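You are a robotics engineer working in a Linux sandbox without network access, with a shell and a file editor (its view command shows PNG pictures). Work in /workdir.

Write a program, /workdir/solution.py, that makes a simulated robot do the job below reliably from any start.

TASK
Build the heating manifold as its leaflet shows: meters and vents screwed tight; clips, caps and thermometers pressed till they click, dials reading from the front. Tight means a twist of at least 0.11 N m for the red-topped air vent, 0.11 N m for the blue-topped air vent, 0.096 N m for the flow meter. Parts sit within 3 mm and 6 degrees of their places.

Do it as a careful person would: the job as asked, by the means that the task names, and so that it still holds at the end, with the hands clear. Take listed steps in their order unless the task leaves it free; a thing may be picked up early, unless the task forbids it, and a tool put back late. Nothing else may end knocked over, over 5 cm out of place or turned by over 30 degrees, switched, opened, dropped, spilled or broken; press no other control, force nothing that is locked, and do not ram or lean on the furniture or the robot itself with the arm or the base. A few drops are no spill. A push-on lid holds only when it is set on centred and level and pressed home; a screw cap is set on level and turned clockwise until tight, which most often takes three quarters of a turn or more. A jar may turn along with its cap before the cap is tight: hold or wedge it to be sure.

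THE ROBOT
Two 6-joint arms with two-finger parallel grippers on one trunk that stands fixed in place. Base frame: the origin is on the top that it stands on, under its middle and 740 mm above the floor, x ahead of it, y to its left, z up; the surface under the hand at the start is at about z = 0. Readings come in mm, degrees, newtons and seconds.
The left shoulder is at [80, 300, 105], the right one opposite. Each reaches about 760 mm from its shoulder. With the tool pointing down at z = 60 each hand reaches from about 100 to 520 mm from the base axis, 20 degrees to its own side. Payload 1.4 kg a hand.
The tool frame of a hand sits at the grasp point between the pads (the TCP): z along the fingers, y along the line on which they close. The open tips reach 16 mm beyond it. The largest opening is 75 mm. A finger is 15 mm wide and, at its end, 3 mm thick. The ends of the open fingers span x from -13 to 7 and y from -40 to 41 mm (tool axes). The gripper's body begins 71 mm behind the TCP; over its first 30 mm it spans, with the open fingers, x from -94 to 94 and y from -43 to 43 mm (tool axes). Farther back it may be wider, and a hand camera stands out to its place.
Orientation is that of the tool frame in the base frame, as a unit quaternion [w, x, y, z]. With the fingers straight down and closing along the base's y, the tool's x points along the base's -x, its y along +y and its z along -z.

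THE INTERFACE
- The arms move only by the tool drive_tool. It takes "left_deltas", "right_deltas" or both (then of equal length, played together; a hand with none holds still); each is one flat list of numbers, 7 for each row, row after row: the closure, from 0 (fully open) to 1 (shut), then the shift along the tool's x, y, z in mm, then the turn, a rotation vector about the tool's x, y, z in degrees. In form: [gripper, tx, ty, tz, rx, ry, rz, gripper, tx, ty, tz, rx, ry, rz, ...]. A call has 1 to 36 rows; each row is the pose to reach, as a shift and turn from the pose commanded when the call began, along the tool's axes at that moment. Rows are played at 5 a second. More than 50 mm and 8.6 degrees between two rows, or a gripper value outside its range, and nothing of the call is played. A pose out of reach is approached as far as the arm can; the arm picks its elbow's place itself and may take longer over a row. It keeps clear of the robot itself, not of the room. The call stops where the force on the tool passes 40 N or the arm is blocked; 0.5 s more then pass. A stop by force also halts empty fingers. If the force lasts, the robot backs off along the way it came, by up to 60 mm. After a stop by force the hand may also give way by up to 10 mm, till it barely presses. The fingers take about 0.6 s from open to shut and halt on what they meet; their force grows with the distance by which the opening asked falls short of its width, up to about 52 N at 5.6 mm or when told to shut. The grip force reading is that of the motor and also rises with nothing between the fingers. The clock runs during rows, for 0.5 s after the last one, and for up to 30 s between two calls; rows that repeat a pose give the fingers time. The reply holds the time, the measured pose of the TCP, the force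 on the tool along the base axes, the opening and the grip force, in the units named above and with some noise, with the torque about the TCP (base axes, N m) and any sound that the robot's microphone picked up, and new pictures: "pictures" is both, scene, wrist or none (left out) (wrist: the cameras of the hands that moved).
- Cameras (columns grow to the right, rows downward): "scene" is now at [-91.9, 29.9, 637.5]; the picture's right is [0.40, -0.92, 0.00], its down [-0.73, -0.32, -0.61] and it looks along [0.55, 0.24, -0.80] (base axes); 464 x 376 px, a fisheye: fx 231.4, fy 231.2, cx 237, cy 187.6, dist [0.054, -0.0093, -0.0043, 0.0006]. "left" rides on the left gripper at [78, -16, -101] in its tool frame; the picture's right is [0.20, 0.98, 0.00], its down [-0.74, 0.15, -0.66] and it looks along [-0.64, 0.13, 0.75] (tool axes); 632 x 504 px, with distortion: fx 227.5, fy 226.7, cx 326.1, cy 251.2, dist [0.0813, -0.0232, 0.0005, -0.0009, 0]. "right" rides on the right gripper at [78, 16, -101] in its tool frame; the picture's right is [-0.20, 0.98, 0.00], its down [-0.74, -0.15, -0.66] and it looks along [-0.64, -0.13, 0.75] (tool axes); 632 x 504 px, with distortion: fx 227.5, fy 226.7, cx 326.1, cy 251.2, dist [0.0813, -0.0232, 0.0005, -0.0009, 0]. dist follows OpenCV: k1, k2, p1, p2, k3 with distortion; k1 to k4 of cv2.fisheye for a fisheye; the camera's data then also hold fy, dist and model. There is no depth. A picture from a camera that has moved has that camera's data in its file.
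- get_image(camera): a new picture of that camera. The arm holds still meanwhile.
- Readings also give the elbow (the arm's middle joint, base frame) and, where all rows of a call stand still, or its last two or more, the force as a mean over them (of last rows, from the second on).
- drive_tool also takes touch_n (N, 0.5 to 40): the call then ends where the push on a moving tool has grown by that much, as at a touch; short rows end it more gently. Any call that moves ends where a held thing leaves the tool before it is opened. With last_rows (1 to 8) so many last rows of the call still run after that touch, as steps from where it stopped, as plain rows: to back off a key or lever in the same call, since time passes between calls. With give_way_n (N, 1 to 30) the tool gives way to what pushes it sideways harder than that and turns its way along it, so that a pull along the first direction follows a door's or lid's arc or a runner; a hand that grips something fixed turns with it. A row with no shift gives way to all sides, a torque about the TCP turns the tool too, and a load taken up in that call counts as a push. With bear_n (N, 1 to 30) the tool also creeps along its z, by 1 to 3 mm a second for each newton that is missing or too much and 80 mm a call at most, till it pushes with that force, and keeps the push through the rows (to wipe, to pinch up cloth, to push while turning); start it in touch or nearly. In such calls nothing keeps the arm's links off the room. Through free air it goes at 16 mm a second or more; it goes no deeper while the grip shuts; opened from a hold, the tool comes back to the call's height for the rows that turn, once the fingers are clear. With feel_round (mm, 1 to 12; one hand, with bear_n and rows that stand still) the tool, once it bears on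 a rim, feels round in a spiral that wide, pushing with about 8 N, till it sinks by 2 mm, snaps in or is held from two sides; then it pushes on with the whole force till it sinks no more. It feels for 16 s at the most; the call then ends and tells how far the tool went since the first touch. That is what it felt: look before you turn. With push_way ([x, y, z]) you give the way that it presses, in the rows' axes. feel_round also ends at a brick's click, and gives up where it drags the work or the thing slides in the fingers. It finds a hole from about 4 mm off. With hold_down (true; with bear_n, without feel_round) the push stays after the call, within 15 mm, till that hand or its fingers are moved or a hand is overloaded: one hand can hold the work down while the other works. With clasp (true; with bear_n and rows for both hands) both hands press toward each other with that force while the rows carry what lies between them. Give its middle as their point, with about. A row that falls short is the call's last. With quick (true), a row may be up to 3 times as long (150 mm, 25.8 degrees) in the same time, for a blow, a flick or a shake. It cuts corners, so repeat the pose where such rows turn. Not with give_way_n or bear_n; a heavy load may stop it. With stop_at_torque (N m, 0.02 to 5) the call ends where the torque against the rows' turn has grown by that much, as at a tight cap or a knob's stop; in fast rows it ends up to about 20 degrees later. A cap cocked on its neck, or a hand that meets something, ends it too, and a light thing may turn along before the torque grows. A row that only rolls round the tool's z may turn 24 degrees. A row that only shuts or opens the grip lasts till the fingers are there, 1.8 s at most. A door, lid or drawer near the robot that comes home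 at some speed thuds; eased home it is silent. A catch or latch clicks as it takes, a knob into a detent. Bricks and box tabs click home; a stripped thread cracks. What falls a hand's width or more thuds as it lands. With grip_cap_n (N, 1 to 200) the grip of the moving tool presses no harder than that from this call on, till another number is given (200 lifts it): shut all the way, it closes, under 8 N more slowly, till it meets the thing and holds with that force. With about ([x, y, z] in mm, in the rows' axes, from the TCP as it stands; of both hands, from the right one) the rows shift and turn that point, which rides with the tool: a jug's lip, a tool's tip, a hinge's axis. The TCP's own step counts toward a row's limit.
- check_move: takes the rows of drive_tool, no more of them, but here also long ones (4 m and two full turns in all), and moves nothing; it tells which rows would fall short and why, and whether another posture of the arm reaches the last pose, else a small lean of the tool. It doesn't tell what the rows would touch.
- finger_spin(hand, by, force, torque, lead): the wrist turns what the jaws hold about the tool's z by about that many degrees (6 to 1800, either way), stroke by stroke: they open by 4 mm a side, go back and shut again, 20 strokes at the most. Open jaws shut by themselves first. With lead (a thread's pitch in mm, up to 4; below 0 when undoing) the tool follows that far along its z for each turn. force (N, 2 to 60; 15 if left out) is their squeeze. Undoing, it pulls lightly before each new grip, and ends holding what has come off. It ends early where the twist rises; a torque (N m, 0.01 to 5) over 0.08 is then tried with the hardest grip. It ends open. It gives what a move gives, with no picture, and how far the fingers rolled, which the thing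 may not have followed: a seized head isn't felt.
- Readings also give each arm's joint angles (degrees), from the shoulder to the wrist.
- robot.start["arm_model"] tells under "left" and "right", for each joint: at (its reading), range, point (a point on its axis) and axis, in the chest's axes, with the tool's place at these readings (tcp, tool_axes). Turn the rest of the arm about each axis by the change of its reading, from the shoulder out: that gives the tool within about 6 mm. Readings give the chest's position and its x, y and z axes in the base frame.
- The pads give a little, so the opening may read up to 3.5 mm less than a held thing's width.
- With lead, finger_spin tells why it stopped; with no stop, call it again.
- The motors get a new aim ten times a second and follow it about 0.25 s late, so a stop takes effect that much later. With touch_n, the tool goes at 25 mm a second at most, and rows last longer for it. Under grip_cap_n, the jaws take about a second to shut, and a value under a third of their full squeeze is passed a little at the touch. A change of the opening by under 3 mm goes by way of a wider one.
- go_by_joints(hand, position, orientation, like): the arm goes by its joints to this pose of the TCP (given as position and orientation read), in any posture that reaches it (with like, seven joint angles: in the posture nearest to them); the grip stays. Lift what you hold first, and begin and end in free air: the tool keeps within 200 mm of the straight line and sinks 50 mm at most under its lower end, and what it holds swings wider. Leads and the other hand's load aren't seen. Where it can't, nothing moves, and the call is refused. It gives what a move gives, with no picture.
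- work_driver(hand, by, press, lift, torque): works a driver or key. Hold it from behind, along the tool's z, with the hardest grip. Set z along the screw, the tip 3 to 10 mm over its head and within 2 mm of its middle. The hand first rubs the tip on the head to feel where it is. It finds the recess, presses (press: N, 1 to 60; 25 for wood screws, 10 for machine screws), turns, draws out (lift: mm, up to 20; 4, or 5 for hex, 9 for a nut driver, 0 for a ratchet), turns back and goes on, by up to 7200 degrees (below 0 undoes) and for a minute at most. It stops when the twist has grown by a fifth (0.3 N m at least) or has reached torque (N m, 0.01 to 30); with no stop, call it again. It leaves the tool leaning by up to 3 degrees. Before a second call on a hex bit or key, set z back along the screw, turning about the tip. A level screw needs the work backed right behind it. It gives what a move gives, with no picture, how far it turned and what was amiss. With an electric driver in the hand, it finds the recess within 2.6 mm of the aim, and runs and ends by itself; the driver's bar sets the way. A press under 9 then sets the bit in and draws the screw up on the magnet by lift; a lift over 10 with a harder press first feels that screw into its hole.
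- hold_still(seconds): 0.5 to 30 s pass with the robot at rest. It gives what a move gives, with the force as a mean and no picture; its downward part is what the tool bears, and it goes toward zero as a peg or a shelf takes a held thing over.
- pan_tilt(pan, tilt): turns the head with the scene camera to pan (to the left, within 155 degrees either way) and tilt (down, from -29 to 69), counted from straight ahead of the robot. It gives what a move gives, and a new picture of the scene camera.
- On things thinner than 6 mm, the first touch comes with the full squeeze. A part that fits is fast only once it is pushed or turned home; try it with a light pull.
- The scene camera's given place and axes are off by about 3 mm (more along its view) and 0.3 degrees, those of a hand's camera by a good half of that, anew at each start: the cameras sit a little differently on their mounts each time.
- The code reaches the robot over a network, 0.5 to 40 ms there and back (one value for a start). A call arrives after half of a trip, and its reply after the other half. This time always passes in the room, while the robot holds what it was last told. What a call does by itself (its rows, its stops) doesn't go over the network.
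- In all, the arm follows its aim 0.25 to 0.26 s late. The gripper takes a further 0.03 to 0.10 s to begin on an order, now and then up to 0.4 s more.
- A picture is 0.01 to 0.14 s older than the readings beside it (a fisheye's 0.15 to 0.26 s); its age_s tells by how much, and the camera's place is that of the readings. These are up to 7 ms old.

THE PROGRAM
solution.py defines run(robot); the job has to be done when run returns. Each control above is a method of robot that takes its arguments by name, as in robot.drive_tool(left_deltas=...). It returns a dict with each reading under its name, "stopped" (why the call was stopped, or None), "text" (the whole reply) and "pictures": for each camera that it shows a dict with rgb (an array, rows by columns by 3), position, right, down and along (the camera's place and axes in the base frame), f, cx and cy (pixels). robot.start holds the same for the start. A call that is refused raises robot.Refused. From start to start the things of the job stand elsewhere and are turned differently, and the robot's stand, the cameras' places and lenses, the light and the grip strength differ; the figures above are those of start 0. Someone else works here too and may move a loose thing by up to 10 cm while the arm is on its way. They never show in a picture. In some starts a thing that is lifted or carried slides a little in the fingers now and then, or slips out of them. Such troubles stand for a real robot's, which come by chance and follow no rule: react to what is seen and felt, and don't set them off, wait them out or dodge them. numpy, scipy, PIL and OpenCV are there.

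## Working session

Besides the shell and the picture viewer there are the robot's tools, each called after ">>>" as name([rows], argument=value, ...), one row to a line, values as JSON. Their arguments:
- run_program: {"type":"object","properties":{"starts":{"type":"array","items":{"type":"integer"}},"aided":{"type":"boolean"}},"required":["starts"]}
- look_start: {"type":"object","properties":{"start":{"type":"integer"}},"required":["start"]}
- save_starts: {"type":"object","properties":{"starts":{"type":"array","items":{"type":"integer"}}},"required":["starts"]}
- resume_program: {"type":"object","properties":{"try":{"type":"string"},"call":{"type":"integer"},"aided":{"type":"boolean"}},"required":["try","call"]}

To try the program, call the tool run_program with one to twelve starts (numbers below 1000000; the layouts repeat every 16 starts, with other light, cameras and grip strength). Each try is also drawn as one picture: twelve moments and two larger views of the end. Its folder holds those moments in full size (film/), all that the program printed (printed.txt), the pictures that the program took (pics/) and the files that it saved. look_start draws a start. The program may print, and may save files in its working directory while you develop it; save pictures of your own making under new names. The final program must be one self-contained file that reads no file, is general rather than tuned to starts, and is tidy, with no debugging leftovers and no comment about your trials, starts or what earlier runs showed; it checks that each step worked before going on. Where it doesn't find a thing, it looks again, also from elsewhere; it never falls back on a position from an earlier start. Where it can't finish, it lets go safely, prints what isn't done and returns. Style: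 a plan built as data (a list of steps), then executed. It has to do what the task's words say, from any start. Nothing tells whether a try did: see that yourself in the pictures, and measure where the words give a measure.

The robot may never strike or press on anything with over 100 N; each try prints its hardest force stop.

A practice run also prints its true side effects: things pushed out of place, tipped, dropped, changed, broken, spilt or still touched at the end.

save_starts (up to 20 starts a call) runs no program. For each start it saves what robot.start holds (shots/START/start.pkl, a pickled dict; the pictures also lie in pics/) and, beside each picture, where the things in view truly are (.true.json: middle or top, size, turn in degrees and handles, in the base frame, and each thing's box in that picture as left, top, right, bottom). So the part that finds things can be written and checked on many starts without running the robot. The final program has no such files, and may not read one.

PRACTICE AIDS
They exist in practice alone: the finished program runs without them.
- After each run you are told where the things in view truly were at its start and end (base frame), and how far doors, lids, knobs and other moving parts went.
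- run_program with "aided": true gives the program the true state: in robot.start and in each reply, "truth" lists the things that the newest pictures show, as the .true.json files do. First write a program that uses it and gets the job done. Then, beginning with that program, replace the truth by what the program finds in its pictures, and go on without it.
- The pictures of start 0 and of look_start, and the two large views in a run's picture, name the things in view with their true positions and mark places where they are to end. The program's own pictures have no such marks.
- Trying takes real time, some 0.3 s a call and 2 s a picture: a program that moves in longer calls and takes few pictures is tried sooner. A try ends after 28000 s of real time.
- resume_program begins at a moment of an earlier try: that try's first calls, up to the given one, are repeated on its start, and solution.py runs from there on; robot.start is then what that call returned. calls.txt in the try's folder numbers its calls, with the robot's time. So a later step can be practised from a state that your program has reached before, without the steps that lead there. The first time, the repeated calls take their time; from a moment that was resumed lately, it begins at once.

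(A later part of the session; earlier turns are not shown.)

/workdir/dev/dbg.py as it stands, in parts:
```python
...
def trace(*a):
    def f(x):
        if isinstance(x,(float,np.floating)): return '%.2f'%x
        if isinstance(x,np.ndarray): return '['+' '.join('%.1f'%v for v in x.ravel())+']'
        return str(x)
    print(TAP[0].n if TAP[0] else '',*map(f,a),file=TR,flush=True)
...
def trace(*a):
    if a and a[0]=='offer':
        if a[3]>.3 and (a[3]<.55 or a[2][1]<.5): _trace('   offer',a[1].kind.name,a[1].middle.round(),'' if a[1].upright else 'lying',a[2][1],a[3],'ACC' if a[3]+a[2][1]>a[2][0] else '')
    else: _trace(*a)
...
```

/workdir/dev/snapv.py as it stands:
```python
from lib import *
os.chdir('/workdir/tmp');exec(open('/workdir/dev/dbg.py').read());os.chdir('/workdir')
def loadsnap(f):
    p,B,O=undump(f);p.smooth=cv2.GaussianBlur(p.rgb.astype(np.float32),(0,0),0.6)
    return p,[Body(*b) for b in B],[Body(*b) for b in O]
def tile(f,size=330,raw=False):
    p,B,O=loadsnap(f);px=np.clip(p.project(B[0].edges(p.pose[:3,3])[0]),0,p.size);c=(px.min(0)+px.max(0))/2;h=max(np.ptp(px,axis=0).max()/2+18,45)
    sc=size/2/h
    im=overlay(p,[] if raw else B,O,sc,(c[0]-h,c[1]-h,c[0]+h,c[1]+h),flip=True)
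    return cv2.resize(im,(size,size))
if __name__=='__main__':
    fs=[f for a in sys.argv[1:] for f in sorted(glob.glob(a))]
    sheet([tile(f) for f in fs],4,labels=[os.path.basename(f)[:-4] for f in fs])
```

```bash
cd /workdir; grep -n -i -B12 -A12 "TROUBLE" runs/027_start152/trace.txt | cut -c1-150 | head -70; echo ------; grep -n -i -B30 -A10 "does not go in" runs/027_start156/trace.txt | cut -c1-150 | head -70
```

```text
206-366   # stopped in row 2 (left hand): the torque grew by the amount asked 
207-366  turn 1122.23 0.71 True -11.00 [-1.4 -0.0 -0.9] 20.60 
208-370  turn 1132.23 12.50 True 28.00 [0.5 -0.5 -0.3] 20.10 
209-374 confirm 0.76 [0.9 -0.5 -0.2 -0.2 -0.0 -0.0] 
210-374 checkpoint
211-374 #### 9 valve insert on the blue bar, set in t=810
212-374 == valve insert [194.4 102.9 14.2] left 22.50 5.38 True
213-376 spot 0.66 [0.5 -0.4 0.0 0.0 0.0 0.0]
214-377 came [-0.1 -0.8 0.3 -0.1 -0.0 -0.2]
215-378 spot 0.59 [0.2 -0.4 0.0 0.0 0.0 0.0]
216-379 shut 18.70 [-0.2 -1.9 0.3 -0.0 0.1 -0.1]
217-381   # stopped in row 8 (left hand): the held thing left the tool 
218:381 TROUBLE the arm was stopped on its way
219-383 confirm 0.37 [-0.9 0.9 -1.7 -0.2 -0.2 0.0] 
220-385 confirm 0.21 [0.1 0.4 -2.7 0.3 0.1 -0.0] 
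221-387 confirm 0.31 [0.2 -1.1 -2.1 0.2 0.2 -0.0] 
222-390 hunt ['valve insert'] left [232.1 165.5 192.1] 1
223-392 == valve insert [449.9 135.6 14.2] left 15.00 7.25 True
224-394 spot 0.70 [0.7 -0.2 0.0 0.0 0.0 0.0]
225-395 came [0.2 0.1 -3.2 0.2 0.5 -0.1]
226-396 spot 0.64 [0.2 0.3 0.0 0.0 0.0 0.0]
227-397 shut 18.70 [1.0 1.3 -2.7 0.1 0.2 -0.2]
228-400 gauge [6.7] [0.7 0.1 -0.9 -0.0 1.4 0.0]
229-401 came [-1.0 0.3 -0.5 -0.2 0.0 0.0]
230-402 came [0.4 -0.1 -0.1 0.1 -0.2 0.1]
--
282-465 sink 0 [0.5 0.7 2.2 0.1 -0.2 0.1]
283-466 press 10 [-0.3 0.8 0.8 0.6 0.1 0.0] 
284-467 press 15 [-0.2 2.1 -1.1 0.5 -0.1 0.0] snap
285-471 confirm 0.88 [0.4 -0.0 0.4 0.1 -0.0 -0.0] 
286-471 checkpoint
287-471 #### 13 valve cap on the blue bar, pressed till it clicks t=983
288-471 == valve cap [460.0 -53.0 31.9] left 30.00 6.21 True
289-473 spot 0.90 [0.2 1.4 0.0 0.0 0.0 0.0]
290-474 came [1.4 2.0 -3.0 0.3 0.3 -0.1]
291-475 came [0.8 2.1 -1.0 0.0 -0.0 0.1]
292-476 came [-0.7 -1.1 -0.5 -0.1 -0.1 0.1]
293-477 spot 0.12 [-1.5 -1.7 0.0 0.0 0.0 0.0]
294:477 TROUBLE the valve cap is not where it was seen
295-481 hunt ['valve cap'] right [496.0 -21.0 190.9] 1
296-483 == valve cap [377.0 -35.9 31.9] left 22.50 6.76 True
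297-486 spot 0.93 [0.5 0.1 0.0 0.0 0.0 0.0]
298-487 came [0.3 0.8 -2.6 0.3 0.5 -0.2]
299-488 spot 0.90 [0.1 -0.1 0.0 0.0 0.0 0.0]
300-489 shut 31.30 [-0.0 -0.0 -2.6 0.3 0.2 -0.1]
301-492 gauge [7.1] [-0.1 0.3 0.2 -0.1 -0.7 0.0]
302-493 came [0.9 0.1 0.8 0.0 -0.2 -0.1]
303-494 came [0.3 0.7 0.2 -0.0 -0.1 -0.1]
304-495 came [-0.5 -0.1 0.8 0.0 0.0 -0.1]
305-496 sink 0 [-0.0 -0.2 19.9 -0.1 -0.0 0.0]
306-497 sink 0 [-0.3 -0.4 11.6 -0.1 -0.0 0.0]
--
395-671 came [0.5 -1.0 -0.2 -0.1 -0.1 -0.4]
396-672 came [1.0 0.2 1.5 -0.2 -0.2 0.2]
397-673 came [-0.8 0.2 -1.0 -0.2 0.1 0.2]
398-674 sink 0 [-0.1 0.4 17.5 0.2 -0.0 0.1]
399-675 sink 0 [-0.8 0.3 11.9 0.2 -0.0 -0.0]
400-676 sink 0 [-0.6 0.1 7.7 0.3 -0.3 0.0]
401-677 press 10 [-1.3 -0.4 0.0 0.1 0.2 -0.1] snap
402-681 confirm 0.84 [0.1 0.1 1.1 0.1 -0.5 -2.0] 
403-681 checkpoint
404-681 #### 18 blue thermometer on the blue bar, pressed till it clicks t=1427
405-681 == blue thermometer [286.9 442.6 21.5] left 15 5.39 True
406-683 spot 0.90 [-0.6 0.5 0.0 0.0 0.0 -90.0]
407:683 TROUBLE the blue thermometer has shifted
408-684 == blue thermometer [286.4 443.1 21.5] left 15 6.26 True
409-686 spot 0.89 [0.0 0.1 0.0 0.0 0.0 0.5]
410-687 came [1.0 -0.8 -0.6 0.0 0.0 -0.0]
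411-688 spot 0.78 [-0.2 -0.1 0.0 0.0 0.0 0.0]
412-689 shut 38.50 [0.5 -0.6 0.1 0.0 0.2 -0.1]
------
220-379 == valve insert [600.8 -70.9 14.2] right 45.00 21.48 True
221-381 spot 0.52 [0.5 2.0 0.0 0.0 0.0 0.0]
222-382 came [-0.1 1.4 3.4 -0.2 -0.4 0.3]
223-383 spot 0.48 [0.7 -0.3 0.0 0.0 0.0 0.0]
224-384 shut 19.10 [-0.1 1.0 4.2 -0.4 -0.3 0.2]
225-387 gauge [6.4] [-0.2 0.2 -1.2 -0.0 0.8 -0.0]
226-388 came [-0.5 -0.5 0.2 0.2 -0.3 0.0]
227-389 sink 0 [0.5 0.9 8.4 0.0 0.1 -0.0]
228-390 sink 1 [0.5 1.5 8.2 0.7 -0.1 0.1]
229-391 sink 2 [2.2 -0.2 11.2 0.0 -0.0 -0.2]
230-392 sink 3 [1.1 0.6 11.6 0.3 0.2 0.0]
231-395 gauge [6.4] [0.6 0.1 -0.9 0.0 1.0 -0.0]
232-396 came [-0.4 -0.3 -1.8 0.3 -0.2 0.1]
233-397 came [-0.4 0.0 -0.0 -0.1 -0.2 0.1]
234-398 sink 0 [1.0 1.3 8.6 0.4 0.1 0.0]
235-399 sink 1 [0.9 1.2 8.3 0.6 0.0 -0.0]
236-400 sink 2 [-1.3 1.2 10.8 -0.1 0.1 0.1]
237-401 sink 3 [3.4 0.8 14.1 0.5 0.2 -0.0]
238-404 gauge [6.5] [0.3 0.1 -0.5 0.0 -0.3 -0.0]
239-405 came [-1.0 0.0 -3.8 -0.2 -0.1 -0.1]
240-406 came [-0.1 -0.2 -2.1 -0.1 -0.1 -0.2]
241-407 sink 0 [0.5 0.1 13.7 -0.0 0.1 -0.0]
242-408 sink 0 [0.7 1.0 10.3 0.1 0.0 0.0]
243-409 sink 1 [0.5 1.4 8.5 0.3 -0.0 -0.0]
244-410 sink 2 [0.3 1.0 8.6 0.1 -0.1 0.0]
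245-411 sink 3 [-0.5 0.9 8.5 -0.1 0.3 0.1]
246-414 gauge [6.4] [0.4 0.1 -0.6 -0.0 0.2 -0.0]
247-415 came [-0.9 -0.2 0.5 0.3 -0.1 0.1]
248-416 came [-0.8 0.2 -1.6 -0.1 0.1 0.1]
249-417 came [-0.1 0.3 -0.4 0.0 -0.1 0.0]
250:417 TROUBLE the part does not go in
251-424 == valve insert [179.2 299.8 14.2] left -7.50 8.66 True
252-427 spot 0.65 [-0.2 -1.1 0.0 0.0 0.0 0.0]
253-428 came [0.2 0.6 0.4 0.0 -0.1 0.1]
254-429 spot 0.65 [0.1 0.5 0.0 0.0 0.0 0.0]
255-430 shut 18.40 [0.6 0.9 0.3 0.1 -0.3 0.0]
256-433 gauge [5.2] [0.8 0.2 -0.3 -0.0 3.0 -0.0]
257-434 came [-0.2 0.3 -0.6 -0.2 0.2 -0.1]
258-435 sink 0 [-0.2 0.4 8.6 0.1 0.0 0.0]
259-436 sink 0 [0.3 0.4 2.7 0.1 -0.3 0.0]
260-437 press 5.00 [1.2 0.7 -0.6 0.1 -0.4 -0.0] 
```

```bash
cd /workdir; grep -h "== .* thermometer" runs/02[2-7]*/trace.txt | grep -v True | head; echo; grep -h "== .* thermometer" runs/02[2-7]*/trace.txt | wc -l; cat dev/slips.py | head -30; grep -l "left the tool\|slipped out" runs/0[12]*/trace.txt; grep -h "confirm" runs/02[67]*/trace.txt | wc -l; cat dev/st.py | head -50
```

```text
58
import glob,re,numpy as np
def nums(s): return [float(x) for x in re.findall(r'-?\d+\.?\d*',s)]
n=0
for f in sorted(glob.glob('/workdir/runs/0[123]*/trace.txt')):
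    kind=None;ev=[];k=0;drop=False
    for l in open(f):
        w=l.split()
        if len(w)<2: continue
        if w[1]=='==': kind=' '.join(l.split('[')[0].split()[2:])
        if w[1]=='shut': k+=1;sh=int(w[0])
        if 'DROPPED' in l: drop=True
        if 'slipped out' in l: ev.append('OUT %s #%d +%d'%(kind,k,int(w[0])-sh))
        if w[1]=='gauge' and not drop:
            g=nums(l.split(']')[1])
            if np.linalg.norm(g[:3])>5.5 or abs(g[4])>7: ev.append('slide %s #%d %.0fmm %.0fdeg'%(kind,k,np.linalg.norm(g[:3]),g[4]))
    n+=k>0
    if ev: print(f.split('/')[-2],k,ev[:6])
print(n)
runs/015_start4/trace.txt
runs/020_start33/trace.txt
runs/021_start57/trace.txt
runs/023_start35/trace.txt
runs/024_start101/trace.txt
runs/025_start104/trace.txt
runs/027_start152/trace.txt
runs/027_start158/trace.txt
534
import sys,glob,re,numpy as np,collections
np.set_printoptions(suppress=True,precision=2,linewidth=170)
D=collections.defaultdict(list)
def nums(s): return [float(x) for x in re.findall(r'-?\d+\.?\d*',s)]
for a in sys.argv[1:]:
  for f in sorted(glob.glob('/workdir/runs/%s/trace.txt'%a)):
    kind=step=None;last=None;nsp=0;turned=False
    for l in open(f):
        w=l.split()
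        if len(w)<2: continue
        if w[1]=='####': step=' '.join(l.split(' on the')[0].split()[-1:]);turned=False
        if w[1]=='==': kind=l.split('[')[0].split()[-1];nsp=0
        body=l.split(w[1],1)[1].split('T[')[0]
        if w[1]=='spot': D['spot%d'%min(nsp,1),kind].append(nums(body)[:1]);nsp+=1
        if w[1]=='shut': D['width',kind].append(nums(body)[:1])
        if w[1]=='gauge': D['gauge',kind].append([max(nums(body.split(']')[0]))/10]+list(np.abs(nums(body.split(']')[1]))))
        if w[1]=='confirm':
            n=nums(body);D['conf'+'T'*turned,step].append([n[0],np.hypot(n[1],n[2]),n[3],np.hypot(n[4],n[5]),n[6]])
        if w[1]=='press': n=nums(body);D['press'+('S' if 'snap' in l else ''),step].append([n[0],np.hypot(n[1],n[2]),n[3]])
        if w[1]=='sink' and w[2]=='1': D['stall',step].append([nums(body)[3]])
        if w[1]=='turning': D['span',step].append(nums(body));turned=True
        if w[1]=='turn':
            n=nums(body)
            if w[4]=='False': D['idle',step].append([n[2],np.hypot(n[3],n[4])])
            elif last and last[4]=='True' : D['test',step].append([n[0],n[1],n[2]])
        last=w if w[1]=='turn' else (last if w[1]=='#' else None)
for k in sorted(D):
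    v=np.array(D[k]);print('%-7s %-11s n=%3d'%(*k,len(v)),'min',v.min(0),'med',np.median(v,0),'max',v.max(0))
```

```bash
cd /workdir; cat src/40_fit.py src/45_view.py
```

```text
# ---------------------------------------------------------------------------
# Fitting shapes to the edges in a picture
# ---------------------------------------------------------------------------

OPPONENT = np.array([[1, 1, 1], [3, -3, 0], [1.7, 1.7, -3.4]]) / 3


class Edges:
    """The visible edge points of some bodies in a picture, with the picture's edges found near them."""

    def __init__(self, picture, measured, others):
        eye = picture.pose[:3, 3]
        bodies = list(measured) + list(others)
        found = [body.edges(eye) for body in measured]
        points, steps, shown = map(np.concatenate, zip(*found))
        owner = np.concatenate([np.full(len(f[0]), i) for i, f in enumerate(found)])
        pixels = picture.project(points)
        along = (picture.project(points + steps * 0.01) - pixels) * 100
        keep = np.flatnonzero(shown & picture.inside(pixels, 4) & (norm(along) > 0.4))
        reach = norm(points[keep] - eye)
        keep = keep[cast(bodies, eye, unit(points[keep] - eye))[0] > reach - 0.6]
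        normals = unit(along[keep])[:, ::-1] * [1, -1]
        sides = np.zeros((2, 0), int)
        if len(keep):
            beside = np.vstack([pixels[keep] - 1.3 * normals, pixels[keep] + 1.3 * normals])
            sides = cast(bodies, eye, picture.rays(beside))[1].reshape(2, -1)
        useful = (sides[0] != sides[1]) | np.isin(sides[0], (BRASS, STEEL))
        keep, self.normals, self.sides = keep[useful], normals[useful], sides[:, useful]
        self.picture, self.index = picture, keep
        self.points, self.pixels, self.owner = points[keep], pixels[keep], owner[keep]
        self.close = norm(self.points - eye) < 165
        self.weights = np.minimum(norm(along[keep]) / 4, 1) * np.where(self.sides[0] == self.sides[1], 0.5, 1)
        self.slopes = np.stack([((picture.project(self.points + 0.01 * axis) - self.pixels)
                                 * self.normals).sum(1) * 100 for axis in np.eye(3)], 1)

    def jacobian(self, origin):
        """Pixels across each edge for each mm and degree of a motion about the origin."""
        return np.c_[self.slopes, np.cross(self.points - origin, self.slopes) * RAD]

    def search(self, reach, count):
        """Finds the strongest fitting edges within reach pixels across each point."""
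        offsets = np.arange(-reach - 2, reach + 3.0)
        line = self.pixels[:, None] + offsets[:, None] * self.normals[:, None]
        along = self.normals[:, None, ::-1] * [1, -1]
        colour = sum(self.picture.colours(line + k * along) for k in (-1, 0, 1)) / 3 @ OPPONENT.T
        change = colour[:, 2:] - colour[:, :-2]
        expected = (COLOURS[self.sides[1]] - COLOURS[self.sides[0]]) @ OPPONENT.T
        shiny = np.isin(self.sides, (BRASS, STEEL)).any(0) & ~np.isin(self.sides, (BLACK, HAND)).any(0)
        expected[:, 0] *= np.where(shiny, 0, 1)
        size = norm(change)
        agree = (change * unit(expected)[:, None]).sum(-1) / (size + 1e-6)
        agree = np.where(shiny[:, None], np.clip(0.8 + 2 * agree * (norm(expected) > 25)[:, None], 0, 1),
                         np.clip(2.5 * agree - 0.5, 0, 1))
        agree = np.maximum(agree, 0.7 * self.close[:, None])
        contrast = size / (colour[:, 1:-1, 0] + 40)
        strength = agree * contrast ** 2 / (contrast ** 2 + 0.12 ** 2) * self.picture.inside(line[:, 1:-1], 1)
        low, mid, high = size[:, :-2], size[:, 1:-1], size[:, 2:]
        strength = np.where((mid >= low) & (mid > high), strength[:, 1:-1], 0)
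        places = offsets[2:-2] + 0.5 * (high - low) / np.maximum(2 * mid - low - high, 1e-6)
        order = np.argsort(-strength, axis=1)[:, :count]
        self.strengths = np.take_along_axis(strength, order, 1)
        self.places = np.where(self.strengths > 0, np.take_along_axis(places, order, 1), 1e3)

    def match(self, shifts, blur):
        """For the points shifted so far: how well each meets an edge, and where that edge lies."""
        near = self.strengths * np.exp(-0.5 * ((self.places - shifts[..., None]) / blur) ** 2)
        total = near.sum(-1)
        return total, (near * self.places).sum(-1) / (total + 1e-12)

    def score(self, shifts, blur):
        near = self.strengths * np.exp(-0.5 * ((self.places - shifts[..., None]) / blur) ** 2)
        return np.log1p(near.max(-1) / 0.25) @ self.weights

    def normal_equations(self, jacobian, shifts, blur):
        total, places = self.match(shifts, blur)
        weights = self.weights * total / (total + 0.2) / (1.5 * blur) ** 2
        return (jacobian.T * weights) @ jacobian, jacobian.T @ (weights * places)


def best_alignment(edges, jacobian, offset, wide):
    """The step in the unknowns (of unit prior spread, now at offset) that lays the points on the edges."""
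    size = len(offset)
    starts = [np.zeros(size)]
    if wide > 2:
        random = np.random.default_rng(0)
        mean, root = -offset, np.eye(size)
        for blur in np.geomspace(max(wide / 3, 1.5), 1.5, 4):
            draws = mean + random.standard_normal((300, size)) @ root.T
            merit = edges.score((draws @ jacobian.T).astype(np.float32), blur) - ((draws + offset) ** 2).sum(1)
            best = draws[np.argsort(-merit)[:24]]
            starts += list(best[:2])
            mean = best[:8].mean(0)
            root = np.linalg.cholesky(np.cov(best.T).reshape(size, size) + 1e-4 * np.eye(size))
    results = []
    for step in starts:
        for blur in (2.0, 1.6, 1.3, 1.0, 1.0, 0.8, 0.8, 0.7, 0.7)[0 if wide > 1 else 3:]:
            lhs, rhs = edges.normal_equations(jacobian, jacobian @ step, blur)
            step = np.linalg.solve(lhs + np.eye(size), rhs - offset)
        results.append((edges.score(jacobian @ step, 0.9) - ((step + offset) ** 2).sum(), step, lhs))
    return max(results, key=lambda result: result[0])[1:]


def fit(picture, measured, others=(), camera_spread=None, spreads=(), rounds=3):
    """Moves the camera and the first measured bodies so that the bodies' edges meet those of the picture.

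    A spread is a 6 x n matrix whose columns are the one-sigma twists that are allowed. Held bodies ride
    with the camera. Returns the unknowns, the information gained on them and each body's edge support.
    """
    camera_spread = np.zeros((6, 0)) if camera_spread is None else camera_spread
    bounds = np.cumsum([0, camera_spread.shape[1]] + [spread.shape[1] for spread in spreads])
    state, gained = np.zeros(bounds[-1]), np.zeros((bounds[-1],) * 2)
    support = np.zeros((len(measured), 2))
    riders = [body for body in [*measured, *others] if body.held]
    for turn in range(rounds):
        edges = Edges(picture, measured, others)
        if len(edges.points) < 8:
            break
        fixed = np.array([not body.held for body in measured])[edges.owner]
        blocks = [-edges.jacobian(picture.pose[:3, 3]) @ camera_spread * fixed[:, None]]
        blocks += [edges.jacobian(measured[i].pose[:3, 3]) @ spread * (edges.owner == i)[:, None]
                   for i, spread in enumerate(spreads)]
        jacobian = np.hstack(blocks)
        wide = np.percentile(norm(jacobian), 80) if turn == 0 else norm(last_shifts[None])[0]
        edges.search(int(np.clip(2.5 * wide + 3, 4, 45)), 3 if wide < 2 else 7)
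        step, gained = best_alignment(edges, jacobian, state, wide if turn == 0 else min(wide, 2))
        state = state + step
        last_shifts = jacobian @ step / np.sqrt(len(jacobian))
        camera = moved(picture.pose, camera_spread @ step[:bounds[1]])
        for i, spread in enumerate(spreads):
            measured[i].pose = moved(measured[i].pose, spread @ step[bounds[i + 1]:bounds[i + 2]])
        for body in riders:
            body.pose = camera @ inv(picture.pose) @ body.pose
        picture.pose = camera
        met = np.minimum(edges.match(jacobian @ step, 1.0)[0], 1) * edges.weights
        support = np.stack([np.bincount(edges.owner, w, len(measured)) for w in (met, edges.weights)], 1)
        if norm(last_shifts) < 0.5:
            break
    return state, gained, support[:, 0] / (support[:, 1] + 1e-6), support[:, 1]


# ---------------------------------------------------------------------------
# Telling materials by their colour
# ---------------------------------------------------------------------------

# The shades of each material as a mixture of Gaussians over log brightness, log red/green and log blue/green,
# all relative to the table: weight, mean and the lower triangle of the covariance's root, in hundredths.
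SHADES = [
    (TABLE, 95, 0, 0, 0, 19, -1, 2, 1, 0, 3), (TABLE, 5, -45, 2, 0, 24, 0, 3, 0, -1, 3),
    (SLATE, 95, -25, 6, 19, 23, 0, 3, 1, -1, 3), (SLATE, 5, -86, 7, 12, 32, 0, 6, 1, 0, 5),
    (WHITE, 54, 8, 15, 9, 51, -2, 3, 2, -2, 4), (WHITE, 46, 44, 15, 10, 31, -7, 6, 7, -4, 6),
    (RED, 64, -91, 131, -22, 37, -9, 20, 8, 4, 11), (RED, 36, -22, 121, 3, 27, -12, 18, 3, -2, 3),
    (BLUE, 52, -8, -42, 78, 22, 5, 15, -6, -8, 7), (BLUE, 48, -82, -19, 74, 26, -4, 18, 2, -11, 6),
    (BLACK, 45, -45, 16, 14, 23, -1, 2, 1, -1, 2), (BLACK, 44, -121, 27, -3, 38, -1, 7, 1, -8, 6),
    (BLACK, 11, -147, 45, -35, 27, -2, 8, 0, -12, 10),
    (WOOD, 86, 28, 32, -24, 20, -3, 6, 3, -5, 5), (WOOD, 14, -28, 39, -27, 37, -1, 4, 0, -3, 6),
    (BARK, 54, -98, 36, -29, 26, 0, 6, -1, -4, 5), (BARK, 46, -85, 42, -33, 32, -4, 5, 8, -9, 10),
    (BRASS, 47, -22, 29, -30, 41, -6, 7, 13, -8, 9), (BRASS, 31, -82, 13, -31, 31, 1, 6, -7, 3, 15),
    (BRASS, 22, -61, 54, -59, 27, -4, 6, 4, -3, 10),
    (STEEL, 66, 34, 13, 13, 29, -2, 4, 2, -3, 3), (STEEL, 34, -58, 18, 4, 44, 6, 8, -8, -10, 5)]
SURE = 25


def likelihoods(picture, near):
    """For each material, each pixel's log likelihood in tenths. The table, the greenest near thing, sets the balance."""
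    logs = np.log(picture.smooth + 8)
    shade = np.stack([logs.mean(-1), logs[..., 0] - logs[..., 1], logs[..., 2] - logs[..., 1]], -1)
    sample = shade[near] if near.mean() > 0.02 else shade.reshape(-1, 3)
    green = -sample[:, 1] - 0.6 * np.maximum(sample[:, 2], -0.4) - (sample[:, 2] > 0.3)
    shade -= np.median(sample[green > np.percentile(green, 90) - 0.08], 0)
    density = np.full((len(COLOURS), *shade.shape[:2]), 0.03, np.float32)
    for material, weight, *numbers in SHADES:
        root = np.zeros((3, 3), np.float32)
        root[np.tril_indices(3)] = np.array(numbers[3:]) / 100
        white = (shade - np.float32(numbers[:3]) / 100) @ np.linalg.inv(root).T
        distance = np.minimum(np.einsum("...i,...i", white, white), 60)
        density[material] += np.exp(-distance / 2) * np.float32(weight / 1575 / np.linalg.det(root))
    return np.rint(10 * np.log(density)).astype(np.int8)


class View:
    """A located picture beside a drawing of what is known to be in it."""

    def __init__(self, picture, robot):
        self.picture, self.robot = picture, robot
        hidden = np.uint8(picture.rgb.max(-1) < 4)
        for body in robot:
            u, v = self.covered(body, 2)[0].T
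            hidden[v, u] = 1
        self.masked = cv2.dilate(hidden, np.ones((7, 7))) > 0
        self.likes = likelihoods(picture, self.onto((abs(GRID - (350, 0)) < (350, 600)).all(-1)) & ~self.masked)
        self.best = self.likes.max(0)
        self.reset([], np.ones(CELLS, bool))

    @property
    def eye(self):
        return self.picture.pose[:3, 3]

    def scale(self, point):
        """Pixels for each mm at a point."""
        return self.picture.focal[0] / norm(point - self.eye)

    def covered(self, body, stride=None):
        """The pixels that a body covers, its depth and material there, and the area that each stands for."""
        outline = self.picture.project(apply(body.pose, body.corners()))
        low = np.clip(outline.min(0) - 4, 0, self.picture.size).astype(int)
        high = np.clip(outline.max(0) + 5, 0, self.picture.size).astype(int)
        stride = stride or max(1, int(np.sqrt((high - low).prod() / (300 + 60 * len(body.shape)))))
        pixels = np.mgrid[low[0]:high[0]:stride, low[1]:high[1]:stride].reshape(2, -1).T
        depth, material, _ = cast([body], self.eye, self.picture.rays(pixels) if len(pixels) else np.zeros((0, 3)))
        hit = np.isfinite(depth)
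        return pixels[hit], depth[hit], material[hit], stride ** 2

    def shows(self, point):
        """The scale at which a point shows; zero if it is hidden or out of the picture."""
        pixel = self.picture.project(point)
        if not self.picture.inside(pixel, 8) or (point - self.eye) @ self.picture.pose[:3, 2] < 0:
            return 0
        u, v = pixel.astype(int)
        return self.scale(point) * (not self.masked[v, u] and self.depth[v, u] > norm(point - self.eye) - 25)

    def draw(self, body, stride=1):
        pixels, depth, material, _ = self.covered(body, stride)
        nearer = depth < self.depth[pixels[:, 1], pixels[:, 0]]
        u, v = pixels[nearer].T
        self.depth[v, u], self.expected[v, u] = depth[nearer], self.likes[material[nearer], v, u]
        self.taken[v, u] = ~np.isin(material[nearer], (SLATE, WOOD, BARK))

    def onto(self, cells):
        """Which pixels look onto these cells of the table."""
        rays = self.picture.rays(np.mgrid[2:self.picture.size[0]:4, 2:self.picture.size[1]:4].T)
        ground = self.eye + rays * self.eye[2] / np.maximum(-rays[:, 2:], 1e-3)
        return cells[cells_of(ground)].reshape(self.picture.size[::-1] // 4).repeat(4, 0).repeat(4, 1)

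    def reset(self, bodies, field):
        """Draws the known things afresh. Where a pixel looks beyond the field, nothing in it counts as new."""
        self.expected = np.where(self.onto(field), self.likes[TABLE], self.best)
        self.depth, self.taken = np.full(self.best.shape, np.inf, np.float32), np.zeros(self.best.shape, bool)
        for body in bodies:
            self.draw(body)

    def gains(self, part, shifts=np.zeros((1, 3))):
        """For each shift of a part: how much better it explains the picture, and how much of it would show."""
        pixels, depth, material, area = self.covered(part)
        places = part.middle + shifts
        offsets = np.rint(self.picture.project(places) - self.picture.project(part.middle)).astype(int)
        farther = norm(places - self.eye) - norm(part.middle - self.eye)
        u, v = pixels[:, 0] + offsets[:, :1], pixels[:, 1] + offsets[:, 1:]
        shown = (u >= 0) & (v >= 0) & (u < self.picture.size[0]) & (v < self.picture.size[1])
        u, v = u * shown, v * shown
        shown &= ~self.masked[v, u] & (depth + farther[:, None] < self.depth[v, u] + 3)
        gain = np.clip(self.likes[material, v, u] - self.expected[v, u], -SURE, SURE)
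        return np.stack([(gain * shown).sum(1) / SURE, shown.sum(1)]) * area / self.scale(part.middle)

    def odd(self, material, u=slice(None), v=slice(None)):
        """Whether pixels show this material where bare ground was expected."""
        like = self.likes[material, v, u]
        return (like - self.expected[v, u] > 12) & (like > self.best[v, u] - 20) & ~(self.masked | self.taken)[v, u]

    def patches(self, material):
        """The middles of the odd patches of a material, and their radii in pixels."""
        odd = cv2.medianBlur(np.uint8(self.odd(material)), 3)
        radius = cv2.GaussianBlur(cv2.distanceTransform(odd, cv2.DIST_L2, 3), (0, 0), 1)
        v, u = np.nonzero((radius > 0.9) & (radius == cv2.dilate(radius, np.ones((11, 11)))))
        return np.c_[u, v], radius[v, u]


# The ink on a thermometer's face: radius, angle and weight of the hub, the needle, the numerals and the unit.
DIAL_INK = np.array([(0, 0, 1.5), *[(r, 157.5, 1) for r in (3, 5.5, 8, 10.5, 13)],
                     (9.7, 225, 0.6), (9.7, 90, 1), (9.7, 22.5, 1), (9.7, -45, 1), (10.3, 272, 1.5)])


def dial_spin(picture, dial):
    """By how much a thermometer's face is turned from the pose it is thought to have; zero if it is not legible."""
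    face = np.dstack([*(np.mgrid[-80:81, -80:81] / 4), np.full((161, 161), DIAL_TOP)])
    light = np.float32(np.log(picture.colours(picture.project(apply(dial.pose, face))).mean(-1) + 8))
    brush = cv2.getStructuringElement(cv2.MORPH_ELLIPSE, (17, 17))
    ink = cv2.morphologyEx(cv2.GaussianBlur(light, (0, 0), 1.5), cv2.MORPH_BLACKHAT, brush)
    ink = cv2.GaussianBlur(np.sqrt(ink + 1e-3), (0, 0), 2.5)
    ink -= np.median(ink[30:130, 30:130])
    spins = np.arange(-180, 180, 0.5)
    radius, angle, weight = DIAL_INK.T
    angles = (angle + spins[:, None]) * RAD
    marks = np.dstack([np.cos(angles), np.sin(angles)]) * radius[:, None] * 4 + 80
    scores = np.max([cv2.remap(ink, np.float32(marks + shift)[..., ::-1].copy(), None, cv2.INTER_LINEAR) @ weight
                     for shift in itertools.product(range(-4, 5), repeat=2)], 0)
    spin = spins[scores.argmax()]
    return spin if scores.max() > 1.22 * scores[abs(wrap(spins - spin)) > 20].max() else 0.0
```

```bash
cd /workdir; python dev/slips.py | cut -c1-200; grep -h "== .* vent" runs/02[67]*/trace.txt | grep -v True | wc -l;  python dev/st.py '02[67]*' | grep "^conf\|^gauge\|^spot" | cut -c1-120
```

```text
010_start4 3 ['slide clip right 22.50 5.16 True #3 7mm 0deg']
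012_start4 1 ['slide flow meter right 15.00 5.18 True #1 6mm -1deg']
015_start2 6 ['slide red bar left 15.00 4.35 True #1 7mm -1deg', 'slide blue bar left 22.50 4.01 True #2 6mm -0deg', 'slide valve cap right 37.50 6.00 True #4 6mm 1deg', 'slide blue thermometer left 1
015_start4 6 ['slide red bar left 22.50 4.28 True #1 8mm -0deg', 'slide blue bar left 15.00 4.05 True #2 7mm -1deg', 'slide valve insert left 22.50 5.07 True #3 7mm -0deg', 'slide valve cap right 45.0
015_start7 6 ['slide red bar left 15.00 4.30 True #1 6mm -1deg', 'slide blue bar left 15.00 4.14 True #2 6mm -1deg', 'slide valve insert left 15.00 5.13 True #3 7mm 1deg', 'slide valve cap left 37.50 
019_start24 19 ['slide red bar #1 6mm 1deg']
020_start26 7 ['slide red bar #1 7mm -3deg']
020_start33 8 ['OUT blue bar #2 +1']
021_start43 19 ['slide red bar #1 10mm -1deg', 'slide blue bar #2 6mm -1deg']
021_start57 22 ['OUT red bar #1 +1']
023_start46 19 ['slide red bar #1 6mm 0deg']
024_start101 6 ['OUT red bar #1 +1']
025_start104 7 ['OUT red bar #3 +1']
027_start158 26 ['slide clip #6 3mm -7deg', 'OUT valve insert #10 +1', 'OUT valve insert #13 +1', 'slide valve insert #14 11mm 1deg']
68
4
conf    bar         n= 45 min [ 0.41  0.    0.    0.   -0.8 ] med [ 0.48  0.42  0.    0.   -0.2 ] max [0.56 3.94 0.   0.
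conf    cap         n= 65 min [ 0.66  0.2  -0.3   0.    0.  ] med [0.86 0.58 0.3  0.2  0.  ] max [0.9  1.51 1.   0.57 0.
conf    clip        n= 88 min [ 0.61  0.   -0.8   0.   -0.6 ] med [ 0.73  0.36  0.5   0.4  -0.05] max [0.87 1.65 1.9  1.
conf    insert      n= 78 min [ 0.21  0.   -2.7   0.    0.  ] med [0.67 0.32 0.4  0.14 0.  ] max [0.79 2.16 2.9  0.45 0.
conf    meter       n= 66 min [ 0.59  0.   -0.9   0.   -0.  ] med [ 0.72  0.9  -0.4   0.21  0.  ] max [ 0.81  1.6   0.2 
conf    thermometer n= 42 min [ 0.77  0.    0.5   0.1  -2.  ] med [0.88 0.22 1.2  0.36 0.  ] max [0.92 0.63 1.8  0.73 2.
conf    vent        n= 42 min [ 0.55  0.2  -1.2   0.1   0.  ] med [ 0.66  0.52 -0.25  0.44  0.  ] max [0.78 1.35 0.9  0.
confT   meter       n= 66 min [ 0.6   0.32 -0.7   0.   -0.  ] med [0.72 0.84 0.   0.22 0.  ] max [ 0.8   1.14  0.5   0.6
confT   vent        n= 42 min [ 0.6  0.  -0.2  0.  -0. ] med [0.68 0.58 0.6  0.42 0.  ] max [ 0.76  1.42  1.4   0.94 -0.
gauge   bar         n= 48 min [0.36 0.2  0.   0.   0.   0.   0.  ] med [0.42 1.05 0.6  1.1  0.2  0.4  0.2 ] max [0.49 4.
gauge   cap         n=114 min [0.57 0.   0.   0.   0.   0.   0.  ] med [0.72 0.3  0.1  0.3  0.   0.7  0.  ] max [0.87 2.
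gauge   clip        n= 93 min [0.51 0.   0.   0.   0.   0.   0.  ] med [0.68 0.3  0.1  0.5  0.1  0.8  0.1 ] max [0.8 2.2
gauge   insert      n= 80 min [0.3 0.  0.  0.  0.  0.  0. ] med [0.61 0.4  0.1  0.7  0.   0.9  0.  ] max [ 0.75 11.4   0
gauge   meter       n= 67 min [0.48 0.   0.   0.   0.   0.   0.  ] med [0.6 0.3 0.1 0.9 0.1 1.2 0.1] max [0.67 1.6  0.5 
gauge   thermometer n= 42 min [0.58 0.   0.   0.1  0.   0.1  0.  ] med [0.78 0.3  0.2  0.85 0.2  0.6  0.5 ] max [0.92 0.
gauge   vent        n= 46 min [0.44 0.   0.   0.   0.   0.3  0.  ] med [0.53 0.7  0.2  0.95 0.1  1.2  0.1 ] max [0.62 2.
spot0   bar         n= 45 min [0.44] med [0.52] max [0.58]
spot0   cap         n= 81 min [0.] med [0.92] max [0.94]
spot0   clip        n= 90 min [0.57] med [0.92] max [0.96]
spot0   insert      n= 87 min [0.] med [0.64] max [0.73]
spot0   meter       n= 66 min [0.66] med [0.73] max [0.78]
spot0   thermometer n= 45 min [0.72] med [0.88] max [0.94]
spot0   vent        n= 47 min [0.37] med [0.68] max [0.75]
spot1   bar         n= 45 min [0.38] med [0.46] max [0.52]
spot1   cap         n= 78 min [0.08] med [0.78] max [0.9]
spot1   clip        n= 90 min [0.66] med [0.83] max [0.9]
spot1   insert      n= 74 min [0.] med [0.57] max [0.72]
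spot1   meter       n= 66 min [0.49] med [0.59] max [0.66]
spot1   thermometer n= 42 min [0.64] med [0.76] max [0.87]
spot1   vent        n= 45 min [0.38] med [0.54] max [0.64]
```

```bash
cd /workdir; python - <<'E'
import glob
for f in sorted(glob.glob('runs/02[67]*/trace.txt')):
    step=None
    for l in open(f):
        w=l.split()
        if len(w)<2: continue
        if w[1]=='####': step=' '.join(w[3:5])
        if w[1]=='confirm' and 'bar' not in step and float(w[2])<0.58: print(f[5:17],step,l.strip()[:70])
        if w[1]=='TROUBLE': print('    ',f[5:17],step,l.strip()[:70])
E
```

```text
     026_start128 blue bar 57 TROUBLE the fingers did not close on the blue bar
     026_start128 valve insert 411 TROUBLE the valve insert is not where it was seen
     026_start128 valve insert 413 TROUBLE no valve insert is within reach
     026_start128 valve insert 422 TROUBLE the valve insert is not where it was seen
     026_start128 valve insert 444 TROUBLE the valve insert is not where it was seen
     026_start128 valve insert 461 TROUBLE the valve insert is not where it was seen
026_start128 valve insert 483 confirm 0.38 [-0.3 -0.2 -1.0 0.1 0.0 0.0]
     026_start128 valve cap 574 TROUBLE the part does not go in
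     026_start129 valve insert 413 TROUBLE the valve insert is not where it was seen
026_start129 valve insert 437 confirm 0.48 [-0.4 0.2 -0.3 -0.2 0.0 -0.0]
026_start129 valve insert 439 confirm 0.56 [0.4 -0.5 0.0 0.1 0.3 0.0]
     026_start129 red vent 501 TROUBLE the red vent is not where it was seen
026_start129 red vent 522 confirm 0.55 [0.2 0.1 -0.4 0.0 0.1 -0.0]
026_start131 valve insert 412 confirm 0.47 [0.2 -0.1 1.1 0.1 -0.0 0.0]
     026_start133 valve cap 425 TROUBLE the valve cap is not where it was seen
     026_start137 blue vent 548 TROUBLE the blue vent is not where it was seen
026_start141 valve insert 396 confirm 0.26 [-0.0 -0.0 0.2 -0.1 -0.1 -0.0]
     026_start141 blue thermometer 639 TROUBLE the blue thermometer has shifted
026_start143 valve insert 372 confirm 0.41 [-0.3 0.0 0.1 -0.1 -0.1 -0.0]
026_start143 valve insert 374 confirm 0.31 [-0.2 0.5 0.4 -0.2 -0.0 -0.0]
     027_start144 valve cap 432 TROUBLE the valve cap is not where it was seen
027_start145 valve insert 413 confirm 0.50 [-0.3 0.4 0.1 -0.1 -0.1 0.0]
     027_start146 red thermometer 605 TROUBLE the red thermometer has shifted
027_start148 valve insert 382 confirm 0.53 [-1.0 0.4 -0.1 -0.2 -0.2 -0.0]
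027_start148 valve insert 405 confirm 0.55 [-0.6 0.0 0.1 -0.0 -0.2 -0.0]
     027_start149 valve cap 470 TROUBLE the valve cap is not where it was seen
     027_start152 valve insert 381 TROUBLE the arm was stopped on its way
027_start152 valve insert 383 confirm 0.37 [-0.9 0.9 -1.7 -0.2 -0.2 0.0]
027_start152 valve insert 385 confirm 0.21 [0.1 0.4 -2.7 0.3 0.1 -0.0]
027_start152 valve insert 387 confirm 0.31 [0.2 -1.1 -2.1 0.2 0.2 -0.0]
     027_start152 valve cap 477 TROUBLE the valve cap is not where it was seen
     027_start152 blue thermometer 683 TROUBLE the blue thermometer has shifted
     027_start155 valve insert 350 TROUBLE the valve insert is not where it was seen
     027_start155 valve cap 461 TROUBLE the valve cap is not where it was seen
     027_start156 valve insert 369 TROUBLE the valve insert is not where it was seen
     027_start156 valve insert 373 TROUBLE the valve insert is not where it was seen
     027_start156 valve insert 417 TROUBLE the part does not go in
     027_start158 valve insert 369 TROUBLE the valve insert slipped out of the fingers
027_start158 valve insert 410 confirm 0.52 [-0.1 0.2 0.2 0.0 0.1 -0.0]
     027_start158 valve insert 417 TROUBLE the valve insert slipped out of the fingers
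     027_start158 valve insert 426 TROUBLE the valve insert has shifted
     027_start158 valve insert 431 TROUBLE the valve insert has shifted
     027_start158 valve insert 434 TROUBLE the valve insert is not where it was seen
     027_start158 valve insert 444 TROUBLE the valve insert is not where it was seen
     027_start158 valve insert 461 TROUBLE the valve insert has shifted
     027_start158 valve insert 465 TROUBLE the valve insert has shifted
027_start158 valve insert 494 confirm 0.42 [-0.1 -0.1 2.9 0.3 0.1 -0.0]
027_start158 valve insert 496 confirm 0.32 [1.8 1.2 -1.3 -0.1 0.3 -0.0]
027_start158 valve insert 498 confirm 0.36 [0.1 -0.8 -0.6 0.3 0.3 0.0]
     027_start158 valve cap 587 TROUBLE the part does not go in
     027_start158 valve cap 638 TROUBLE the part does not go in
     027_start158 valve cap 691 TROUBLE the part does not go in
     027_start158 valve cap 741 TROUBLE the part does not go in
     027_start158 valve cap 789 TROUBLE the part does not go in
     027_start158 valve cap 839 TROUBLE the part does not go in
     027_start158 valve cap 884 TROUBLE the part does not go in
     027_start158 valve cap 937 TROUBLE the part does not go in
     027_start158 valve cap 983 TROUBLE the part does not go in
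     027_start158 valve cap 1030 TROUBLE the part does not go in
```

```bash
cd /workdir; awk '$1>=405 && $1<=486' runs/026_start128/trace.txt | grep -v "came\|sink\|shut\|press" | cut -c1-130 | head -70; echo; awk '$1>=364 && $1<=380' runs/027_start156/trace.txt | grep -v "came\|sink\|shut\|press" | cut -c1-130
```

```text
408 confirm 0.60 [0.5 -0.1 -0.1 0.1 0.1 -0.0] 
408 checkpoint
408 #### 11 valve insert on the blue bar, set in t=919
408 == valve insert [540.3 -74.3 10.0] right 105.00 40.37 [180.0 -131.2 7.7]
411 spot 0.45 [0.2 0.1 0.0 0.0 0.0 -1.0]
411 TROUBLE the valve insert is not where it was seen
413    offer valve insert [572.0 -65.0 10.0] lying 0.97 0.45 ACC
413 TROUBLE no valve insert is within reach
414    offer valve insert [538.0 -74.0 10.0] lying 0.94 0.36 ACC
414    offer valve insert [537.0 -75.0 10.0] lying 0.96 0.37 ACC
414    offer valve insert [537.0 -74.0 10.0] lying 0.93 0.38 ACC
414    offer valve insert [537.0 -75.0 10.0] lying 0.91 0.37 ACC
416    offer valve insert [537.0 -75.0 10.0] lying 0.95 0.37 ACC
416 hunt ['valve insert'] right [458.8 -11.3 182.2] 3
418    offer valve insert [540.0 -74.0 10.0] lying 0.95 0.43 ACC
418    offer valve insert [536.0 -73.0 14.0]  0.86 0.34 ACC
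418    offer valve insert [540.0 -74.0 10.0] lying 0.96 0.43 ACC
418    offer valve insert [536.0 -73.0 14.0]  0.86 0.34 ACC
418    offer valve insert [540.0 -74.0 10.0] lying 0.93 0.43 ACC
418    offer valve insert [536.0 -73.0 14.0]  0.87 0.34 ACC
418    offer valve insert [536.0 -73.0 14.0]  0.85 0.34 ACC
418 hunt ['valve insert'] right [519.1 -101.5 179.5] 3
420    offer valve insert [540.0 -74.0 10.0] lying 0.95 0.43 ACC
420    offer valve insert [536.0 -73.0 14.0]  0.83 0.34 ACC
420    offer valve insert [540.0 -74.0 10.0] lying 0.96 0.43 ACC
420    offer valve insert [536.0 -74.0 14.0]  0.84 0.34 ACC
420    offer valve insert [540.0 -74.0 10.0] lying 0.95 0.43 ACC
420    offer valve insert [536.0 -74.0 14.0]  0.82 0.34 ACC
420    offer valve insert [536.0 -74.0 14.0]  0.83 0.35 ACC
420 == valve insert [535.9 -73.5 14.2] right 30.00 7.41 True
422 spot 0.31 [-0.0 -3.0 0.0 0.0 0.0 0.0]
422 TROUBLE the valve insert is not where it was seen
424    offer valve insert [541.0 -75.0 10.0] lying 0.96 0.41 ACC
424    offer valve insert [540.0 -75.0 10.0] lying 0.94 0.40 ACC
424    offer valve insert [540.0 -75.0 10.0] lying 0.96 0.41 ACC
424    offer valve insert [541.0 -75.0 10.0] lying 0.95 0.40 ACC
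424 == valve insert [540.7 -75.1 10.0] right 105.00 44.64 [180.0 -131.2 7.7]
426 spot 0.43 [-0.0 1.3 0.0 0.0 -0.0 0.5]
428 spot 0.46 [-0.1 0.4 0.0 -0.0 -0.0 -0.4]
432 gauge [4.1 4.0 3.7] [-0.0 0.5 -2.0 0.0 5.8 0.2]
435 gauge [4.7 4.5 4.0] [0.7 0.3 -1.3 0.0 1.3 0.1]
439 down 1.16
442 == valve insert [180.0 -117.1 10.0] right 52.50 12.97 True
444 spot 0.44 [1.0 3.8 0.0 -0.0 0.0 -6.6]
444 TROUBLE the valve insert is not where it was seen
445   #  right hand out of reach, approached as far as the arm can: row 6 (row 6: joint 4 at its end (1 is at the shoulder); short
446    offer valve insert [183.0 -114.0 10.0] lying 0.87 0.40 ACC
446    offer valve insert [183.0 -111.0 14.0]  0.91 0.30 ACC
446    offer valve insert [183.0 -114.0 10.0] lying 0.88 0.42 ACC
446    offer valve insert [183.0 -111.0 14.0]  0.91 0.32 ACC
446    offer valve insert [557.0 27.0 10.0] lying 0.85 0.33 ACC
446    offer valve insert [555.0 27.0 10.0] lying 0.83 0.33 ACC
448    offer valve insert [183.0 -114.0 10.0] lying 0.87 0.43 ACC
448    offer valve insert [183.0 -111.0 14.0]  0.86 0.32 ACC
448 hunt ['valve insert'] right [194.6 -166.8 153.0] 5
450    offer valve insert [183.0 -114.0 10.0] lying 0.91 0.49 ACC
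450    offer valve insert [183.0 -114.0 10.0] lying 0.91 0.48 ACC
450    offer valve insert [183.0 -114.0 10.0] lying 0.90 0.48 ACC
450 hunt ['valve insert'] right [543.4 -43.0 186.1] 6
452    offer valve insert [574.0 28.0 10.0] lying 0.78 0.33 ACC
452    offer valve insert [564.0 27.0 10.0] lying 0.77 0.34 ACC
452 hunt ['valve insert'] left [519.1 498.5 179.5] 9
455 hunt ['valve insert'] left [456.9 693.7 181.8] 6
457 hunt ['valve insert'] left [329.4 -59.7 163.2] 5
459    offer valve insert [183.0 -114.0 10.0] lying 0.90 0.52 ACC
459    offer valve insert [185.0 -116.0 14.0]  0.69 0.40 ACC
459 == valve insert [185.2 -116.1 14.2] left 22.50 5.47 True
461 spot 0.24 [-3.6 0.3 0.0 0.0 0.0 0.0]
461 TROUBLE the valve insert is not where it was seen
463    offer valve insert [183.0 -114.0 10.0] lying 0.77 0.47 ACC

364 confirm 0.68 [0.3 -0.3 0.4 0.0 0.2 -0.0] 
364 checkpoint
364 #### 10 valve insert on the blue bar, set in t=748
364 == valve insert [602.1 -70.8 14.2] right 45.00 10.37 True
366 spot 0.53 [-0.9 2.3 0.0 0.0 0.0 0.0]
369 spot 0.00 [0.0 0.0 0.0 0.0 0.0 0.0]
369 TROUBLE the valve insert is not where it was seen
371    offer valve insert [638.0 -25.0 14.0]  0.90 0.33 ACC
371    offer valve insert [637.0 -29.0 14.0]  0.89 0.43 ACC
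371 == valve insert [636.6 -28.8 14.2] right 45.00 16.31 True
373 spot 0.01 [-0.5 1.0 0.0 0.0 0.0 0.0]
373 recognise 0 [0.0 0.0 0.0 0.0 0.0 0.0] [0.0]
373 TROUBLE the valve insert is not where it was seen
377 hunt ['valve insert'] right [543.4 -43.0 186.1] 9
379 == valve insert [600.8 -70.9 14.2] right 45.00 21.48 True
```

```bash
cd /workdir; awk '$1>=364 && $1<=384' runs/027_start156/trace.txt | grep  "came\|spot" | cut -c1-130; cat dev/sn2.py; ls runs/027_start156/snaps | sed -n '/036[0-9]\|037[0-9]\|038[0-4]/p'; grep -h -B4 "spot 0.[01]" runs/027*/trace.txt | cut -c1-100 | head -60
```

```text
366 spot 0.53 [-0.9 2.3 0.0 0.0 0.0 0.0]
367 came [0.5 2.5 2.8 -0.1 -0.2 -0.0]
368 came [1.7 -0.6 2.1 -0.1 -0.4 0.0]
369 spot 0.00 [0.0 0.0 0.0 0.0 0.0 0.0]
373 spot 0.01 [-0.5 1.0 0.0 0.0 0.0 0.0]
381 spot 0.52 [0.5 2.0 0.0 0.0 0.0 0.0]
382 came [-0.1 1.4 3.4 -0.2 -0.4 0.3]
383 spot 0.48 [0.7 -0.3 0.0 0.0 0.0 0.0]
from snapv import *
fs=[f for a in sys.argv[1:] for f in sorted(glob.glob(a))]
ims=[];lab=[]
for f in fs:
    ims+=[tile(f,raw=True),tile(f)];lab+=[os.path.basename(f)[:-4]]*2
sheet(ims,4,labels=lab)
0364_confirm.pkl
0366_spot.pkl
0369_spot.pkl
0373_spot.pkl
0381_spot.pkl
0383_spot.pkl
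429 confirm 0.69 [0.2 -0.8 0.4 0.2 -0.2 0.0] 
429 checkpoint
429 #### 12 valve cap on the blue bar, pressed till it clicks t=920
429 == valve cap [467.7 14.0 31.9] left 22.50 5.67 True
432 spot 0.02 [-0.9 -1.1 0.0 0.0 0.0 0.0]
--
468 confirm 0.78 [-0.5 0.4 0.5 0.3 -0.1 0.0] 
468 checkpoint
468 #### 14 valve cap on the blue bar, pressed till it clicks t=976
468 == valve cap [468.1 -256.2 31.9] right 22.50 4.75 True
470 spot 0.00 [-0.0 0.2 0.0 0.0 0.0 0.0]
--
473 spot 0.90 [0.2 1.4 0.0 0.0 0.0 0.0]
474 came [1.4 2.0 -3.0 0.3 0.3 -0.1]
475 came [0.8 2.1 -1.0 0.0 -0.0 0.1]
476 came [-0.7 -1.1 -0.5 -0.1 -0.1 0.1]
477 spot 0.12 [-1.5 -1.7 0.0 0.0 0.0 0.0]
--
348 confirm 0.75 [1.0 -0.0 -0.2 -0.2 -0.1 -0.0] 
348 checkpoint
348 #### 9 valve insert on the blue bar, set in t=735
348 == valve insert [309.5 746.6 14.2] left 22.50 6.00 True
350 spot 0.00 [-0.2 -0.1 0.0 0.0 0.0 0.0]
--
458 confirm 0.88 [0.6 -0.8 0.1 -0.1 -0.2 0.0] 
458 checkpoint
458 #### 14 valve cap on the blue bar, pressed till it clicks t=948
458 == valve cap [417.1 17.6 31.9] right 30.00 5.34 True
461 spot 0.01 [0.1 0.1 0.0 0.0 0.0 0.0]
--
364 == valve insert [602.1 -70.8 14.2] right 45.00 10.37 True
366 spot 0.53 [-0.9 2.3 0.0 0.0 0.0 0.0]
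367 came [0.5 2.5 2.8 -0.1 -0.2 -0.0]
368 came [1.7 -0.6 2.1 -0.1 -0.4 0.0]
369 spot 0.00 [0.0 0.0 0.0 0.0 0.0 0.0]
369 TROUBLE the valve insert is not where it was seen
371    offer valve insert [638.0 -25.0 14.0]  0.90 0.33 ACC
371    offer valve insert [637.0 -29.0 14.0]  0.89 0.43 ACC
371 == valve insert [636.6 -28.8 14.2] right 45.00 16.31 True
373 spot 0.01 [-0.5 1.0 0.0 0.0 0.0 0.0]
--
421 hunt ['valve insert'] right [251.8 -252.0 166.7] 2
423    offer valve insert [206.0 -227.0 10.0] lying 0.85 0.36 ACC
423    offer valve insert [207.0 -223.0 14.0]  0.81 0.39 ACC
423 == valve insert [206.7 -223.4 14.2] left 30.00 6.10 True
426 spot 0.19 [-2.2 -2.6 0.0 0.0 0.0 0.0]
```

```bash
cd /workdir/dev; python sn2.py '../runs/027_start156/snaps/036[69]_spot.pkl' '../runs/027_start156/snaps/038[13]_spot.pkl' '../runs/027_start152/snaps/047[37]_spot.pkl'; ls -la ../tmp/a.png
```

```text
-rw-r--r-- 1 agent agent 1497347 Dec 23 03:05 ../tmp/a.pngTraceback (most recent call last):
  File "/workdir/dev/sn2.py", line 6, in <module>
    sheet(ims,4,labels=lab)
    ~~~~~^^^^^^^^^^^^^^^^^^
  File "/workdir/dev/lib.py", line 21, in sheet
    h=max(i.shape[0] for i in ims);w=max(i.shape[1] for i in ims)
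ValueError: max() iterable argument is empty
```

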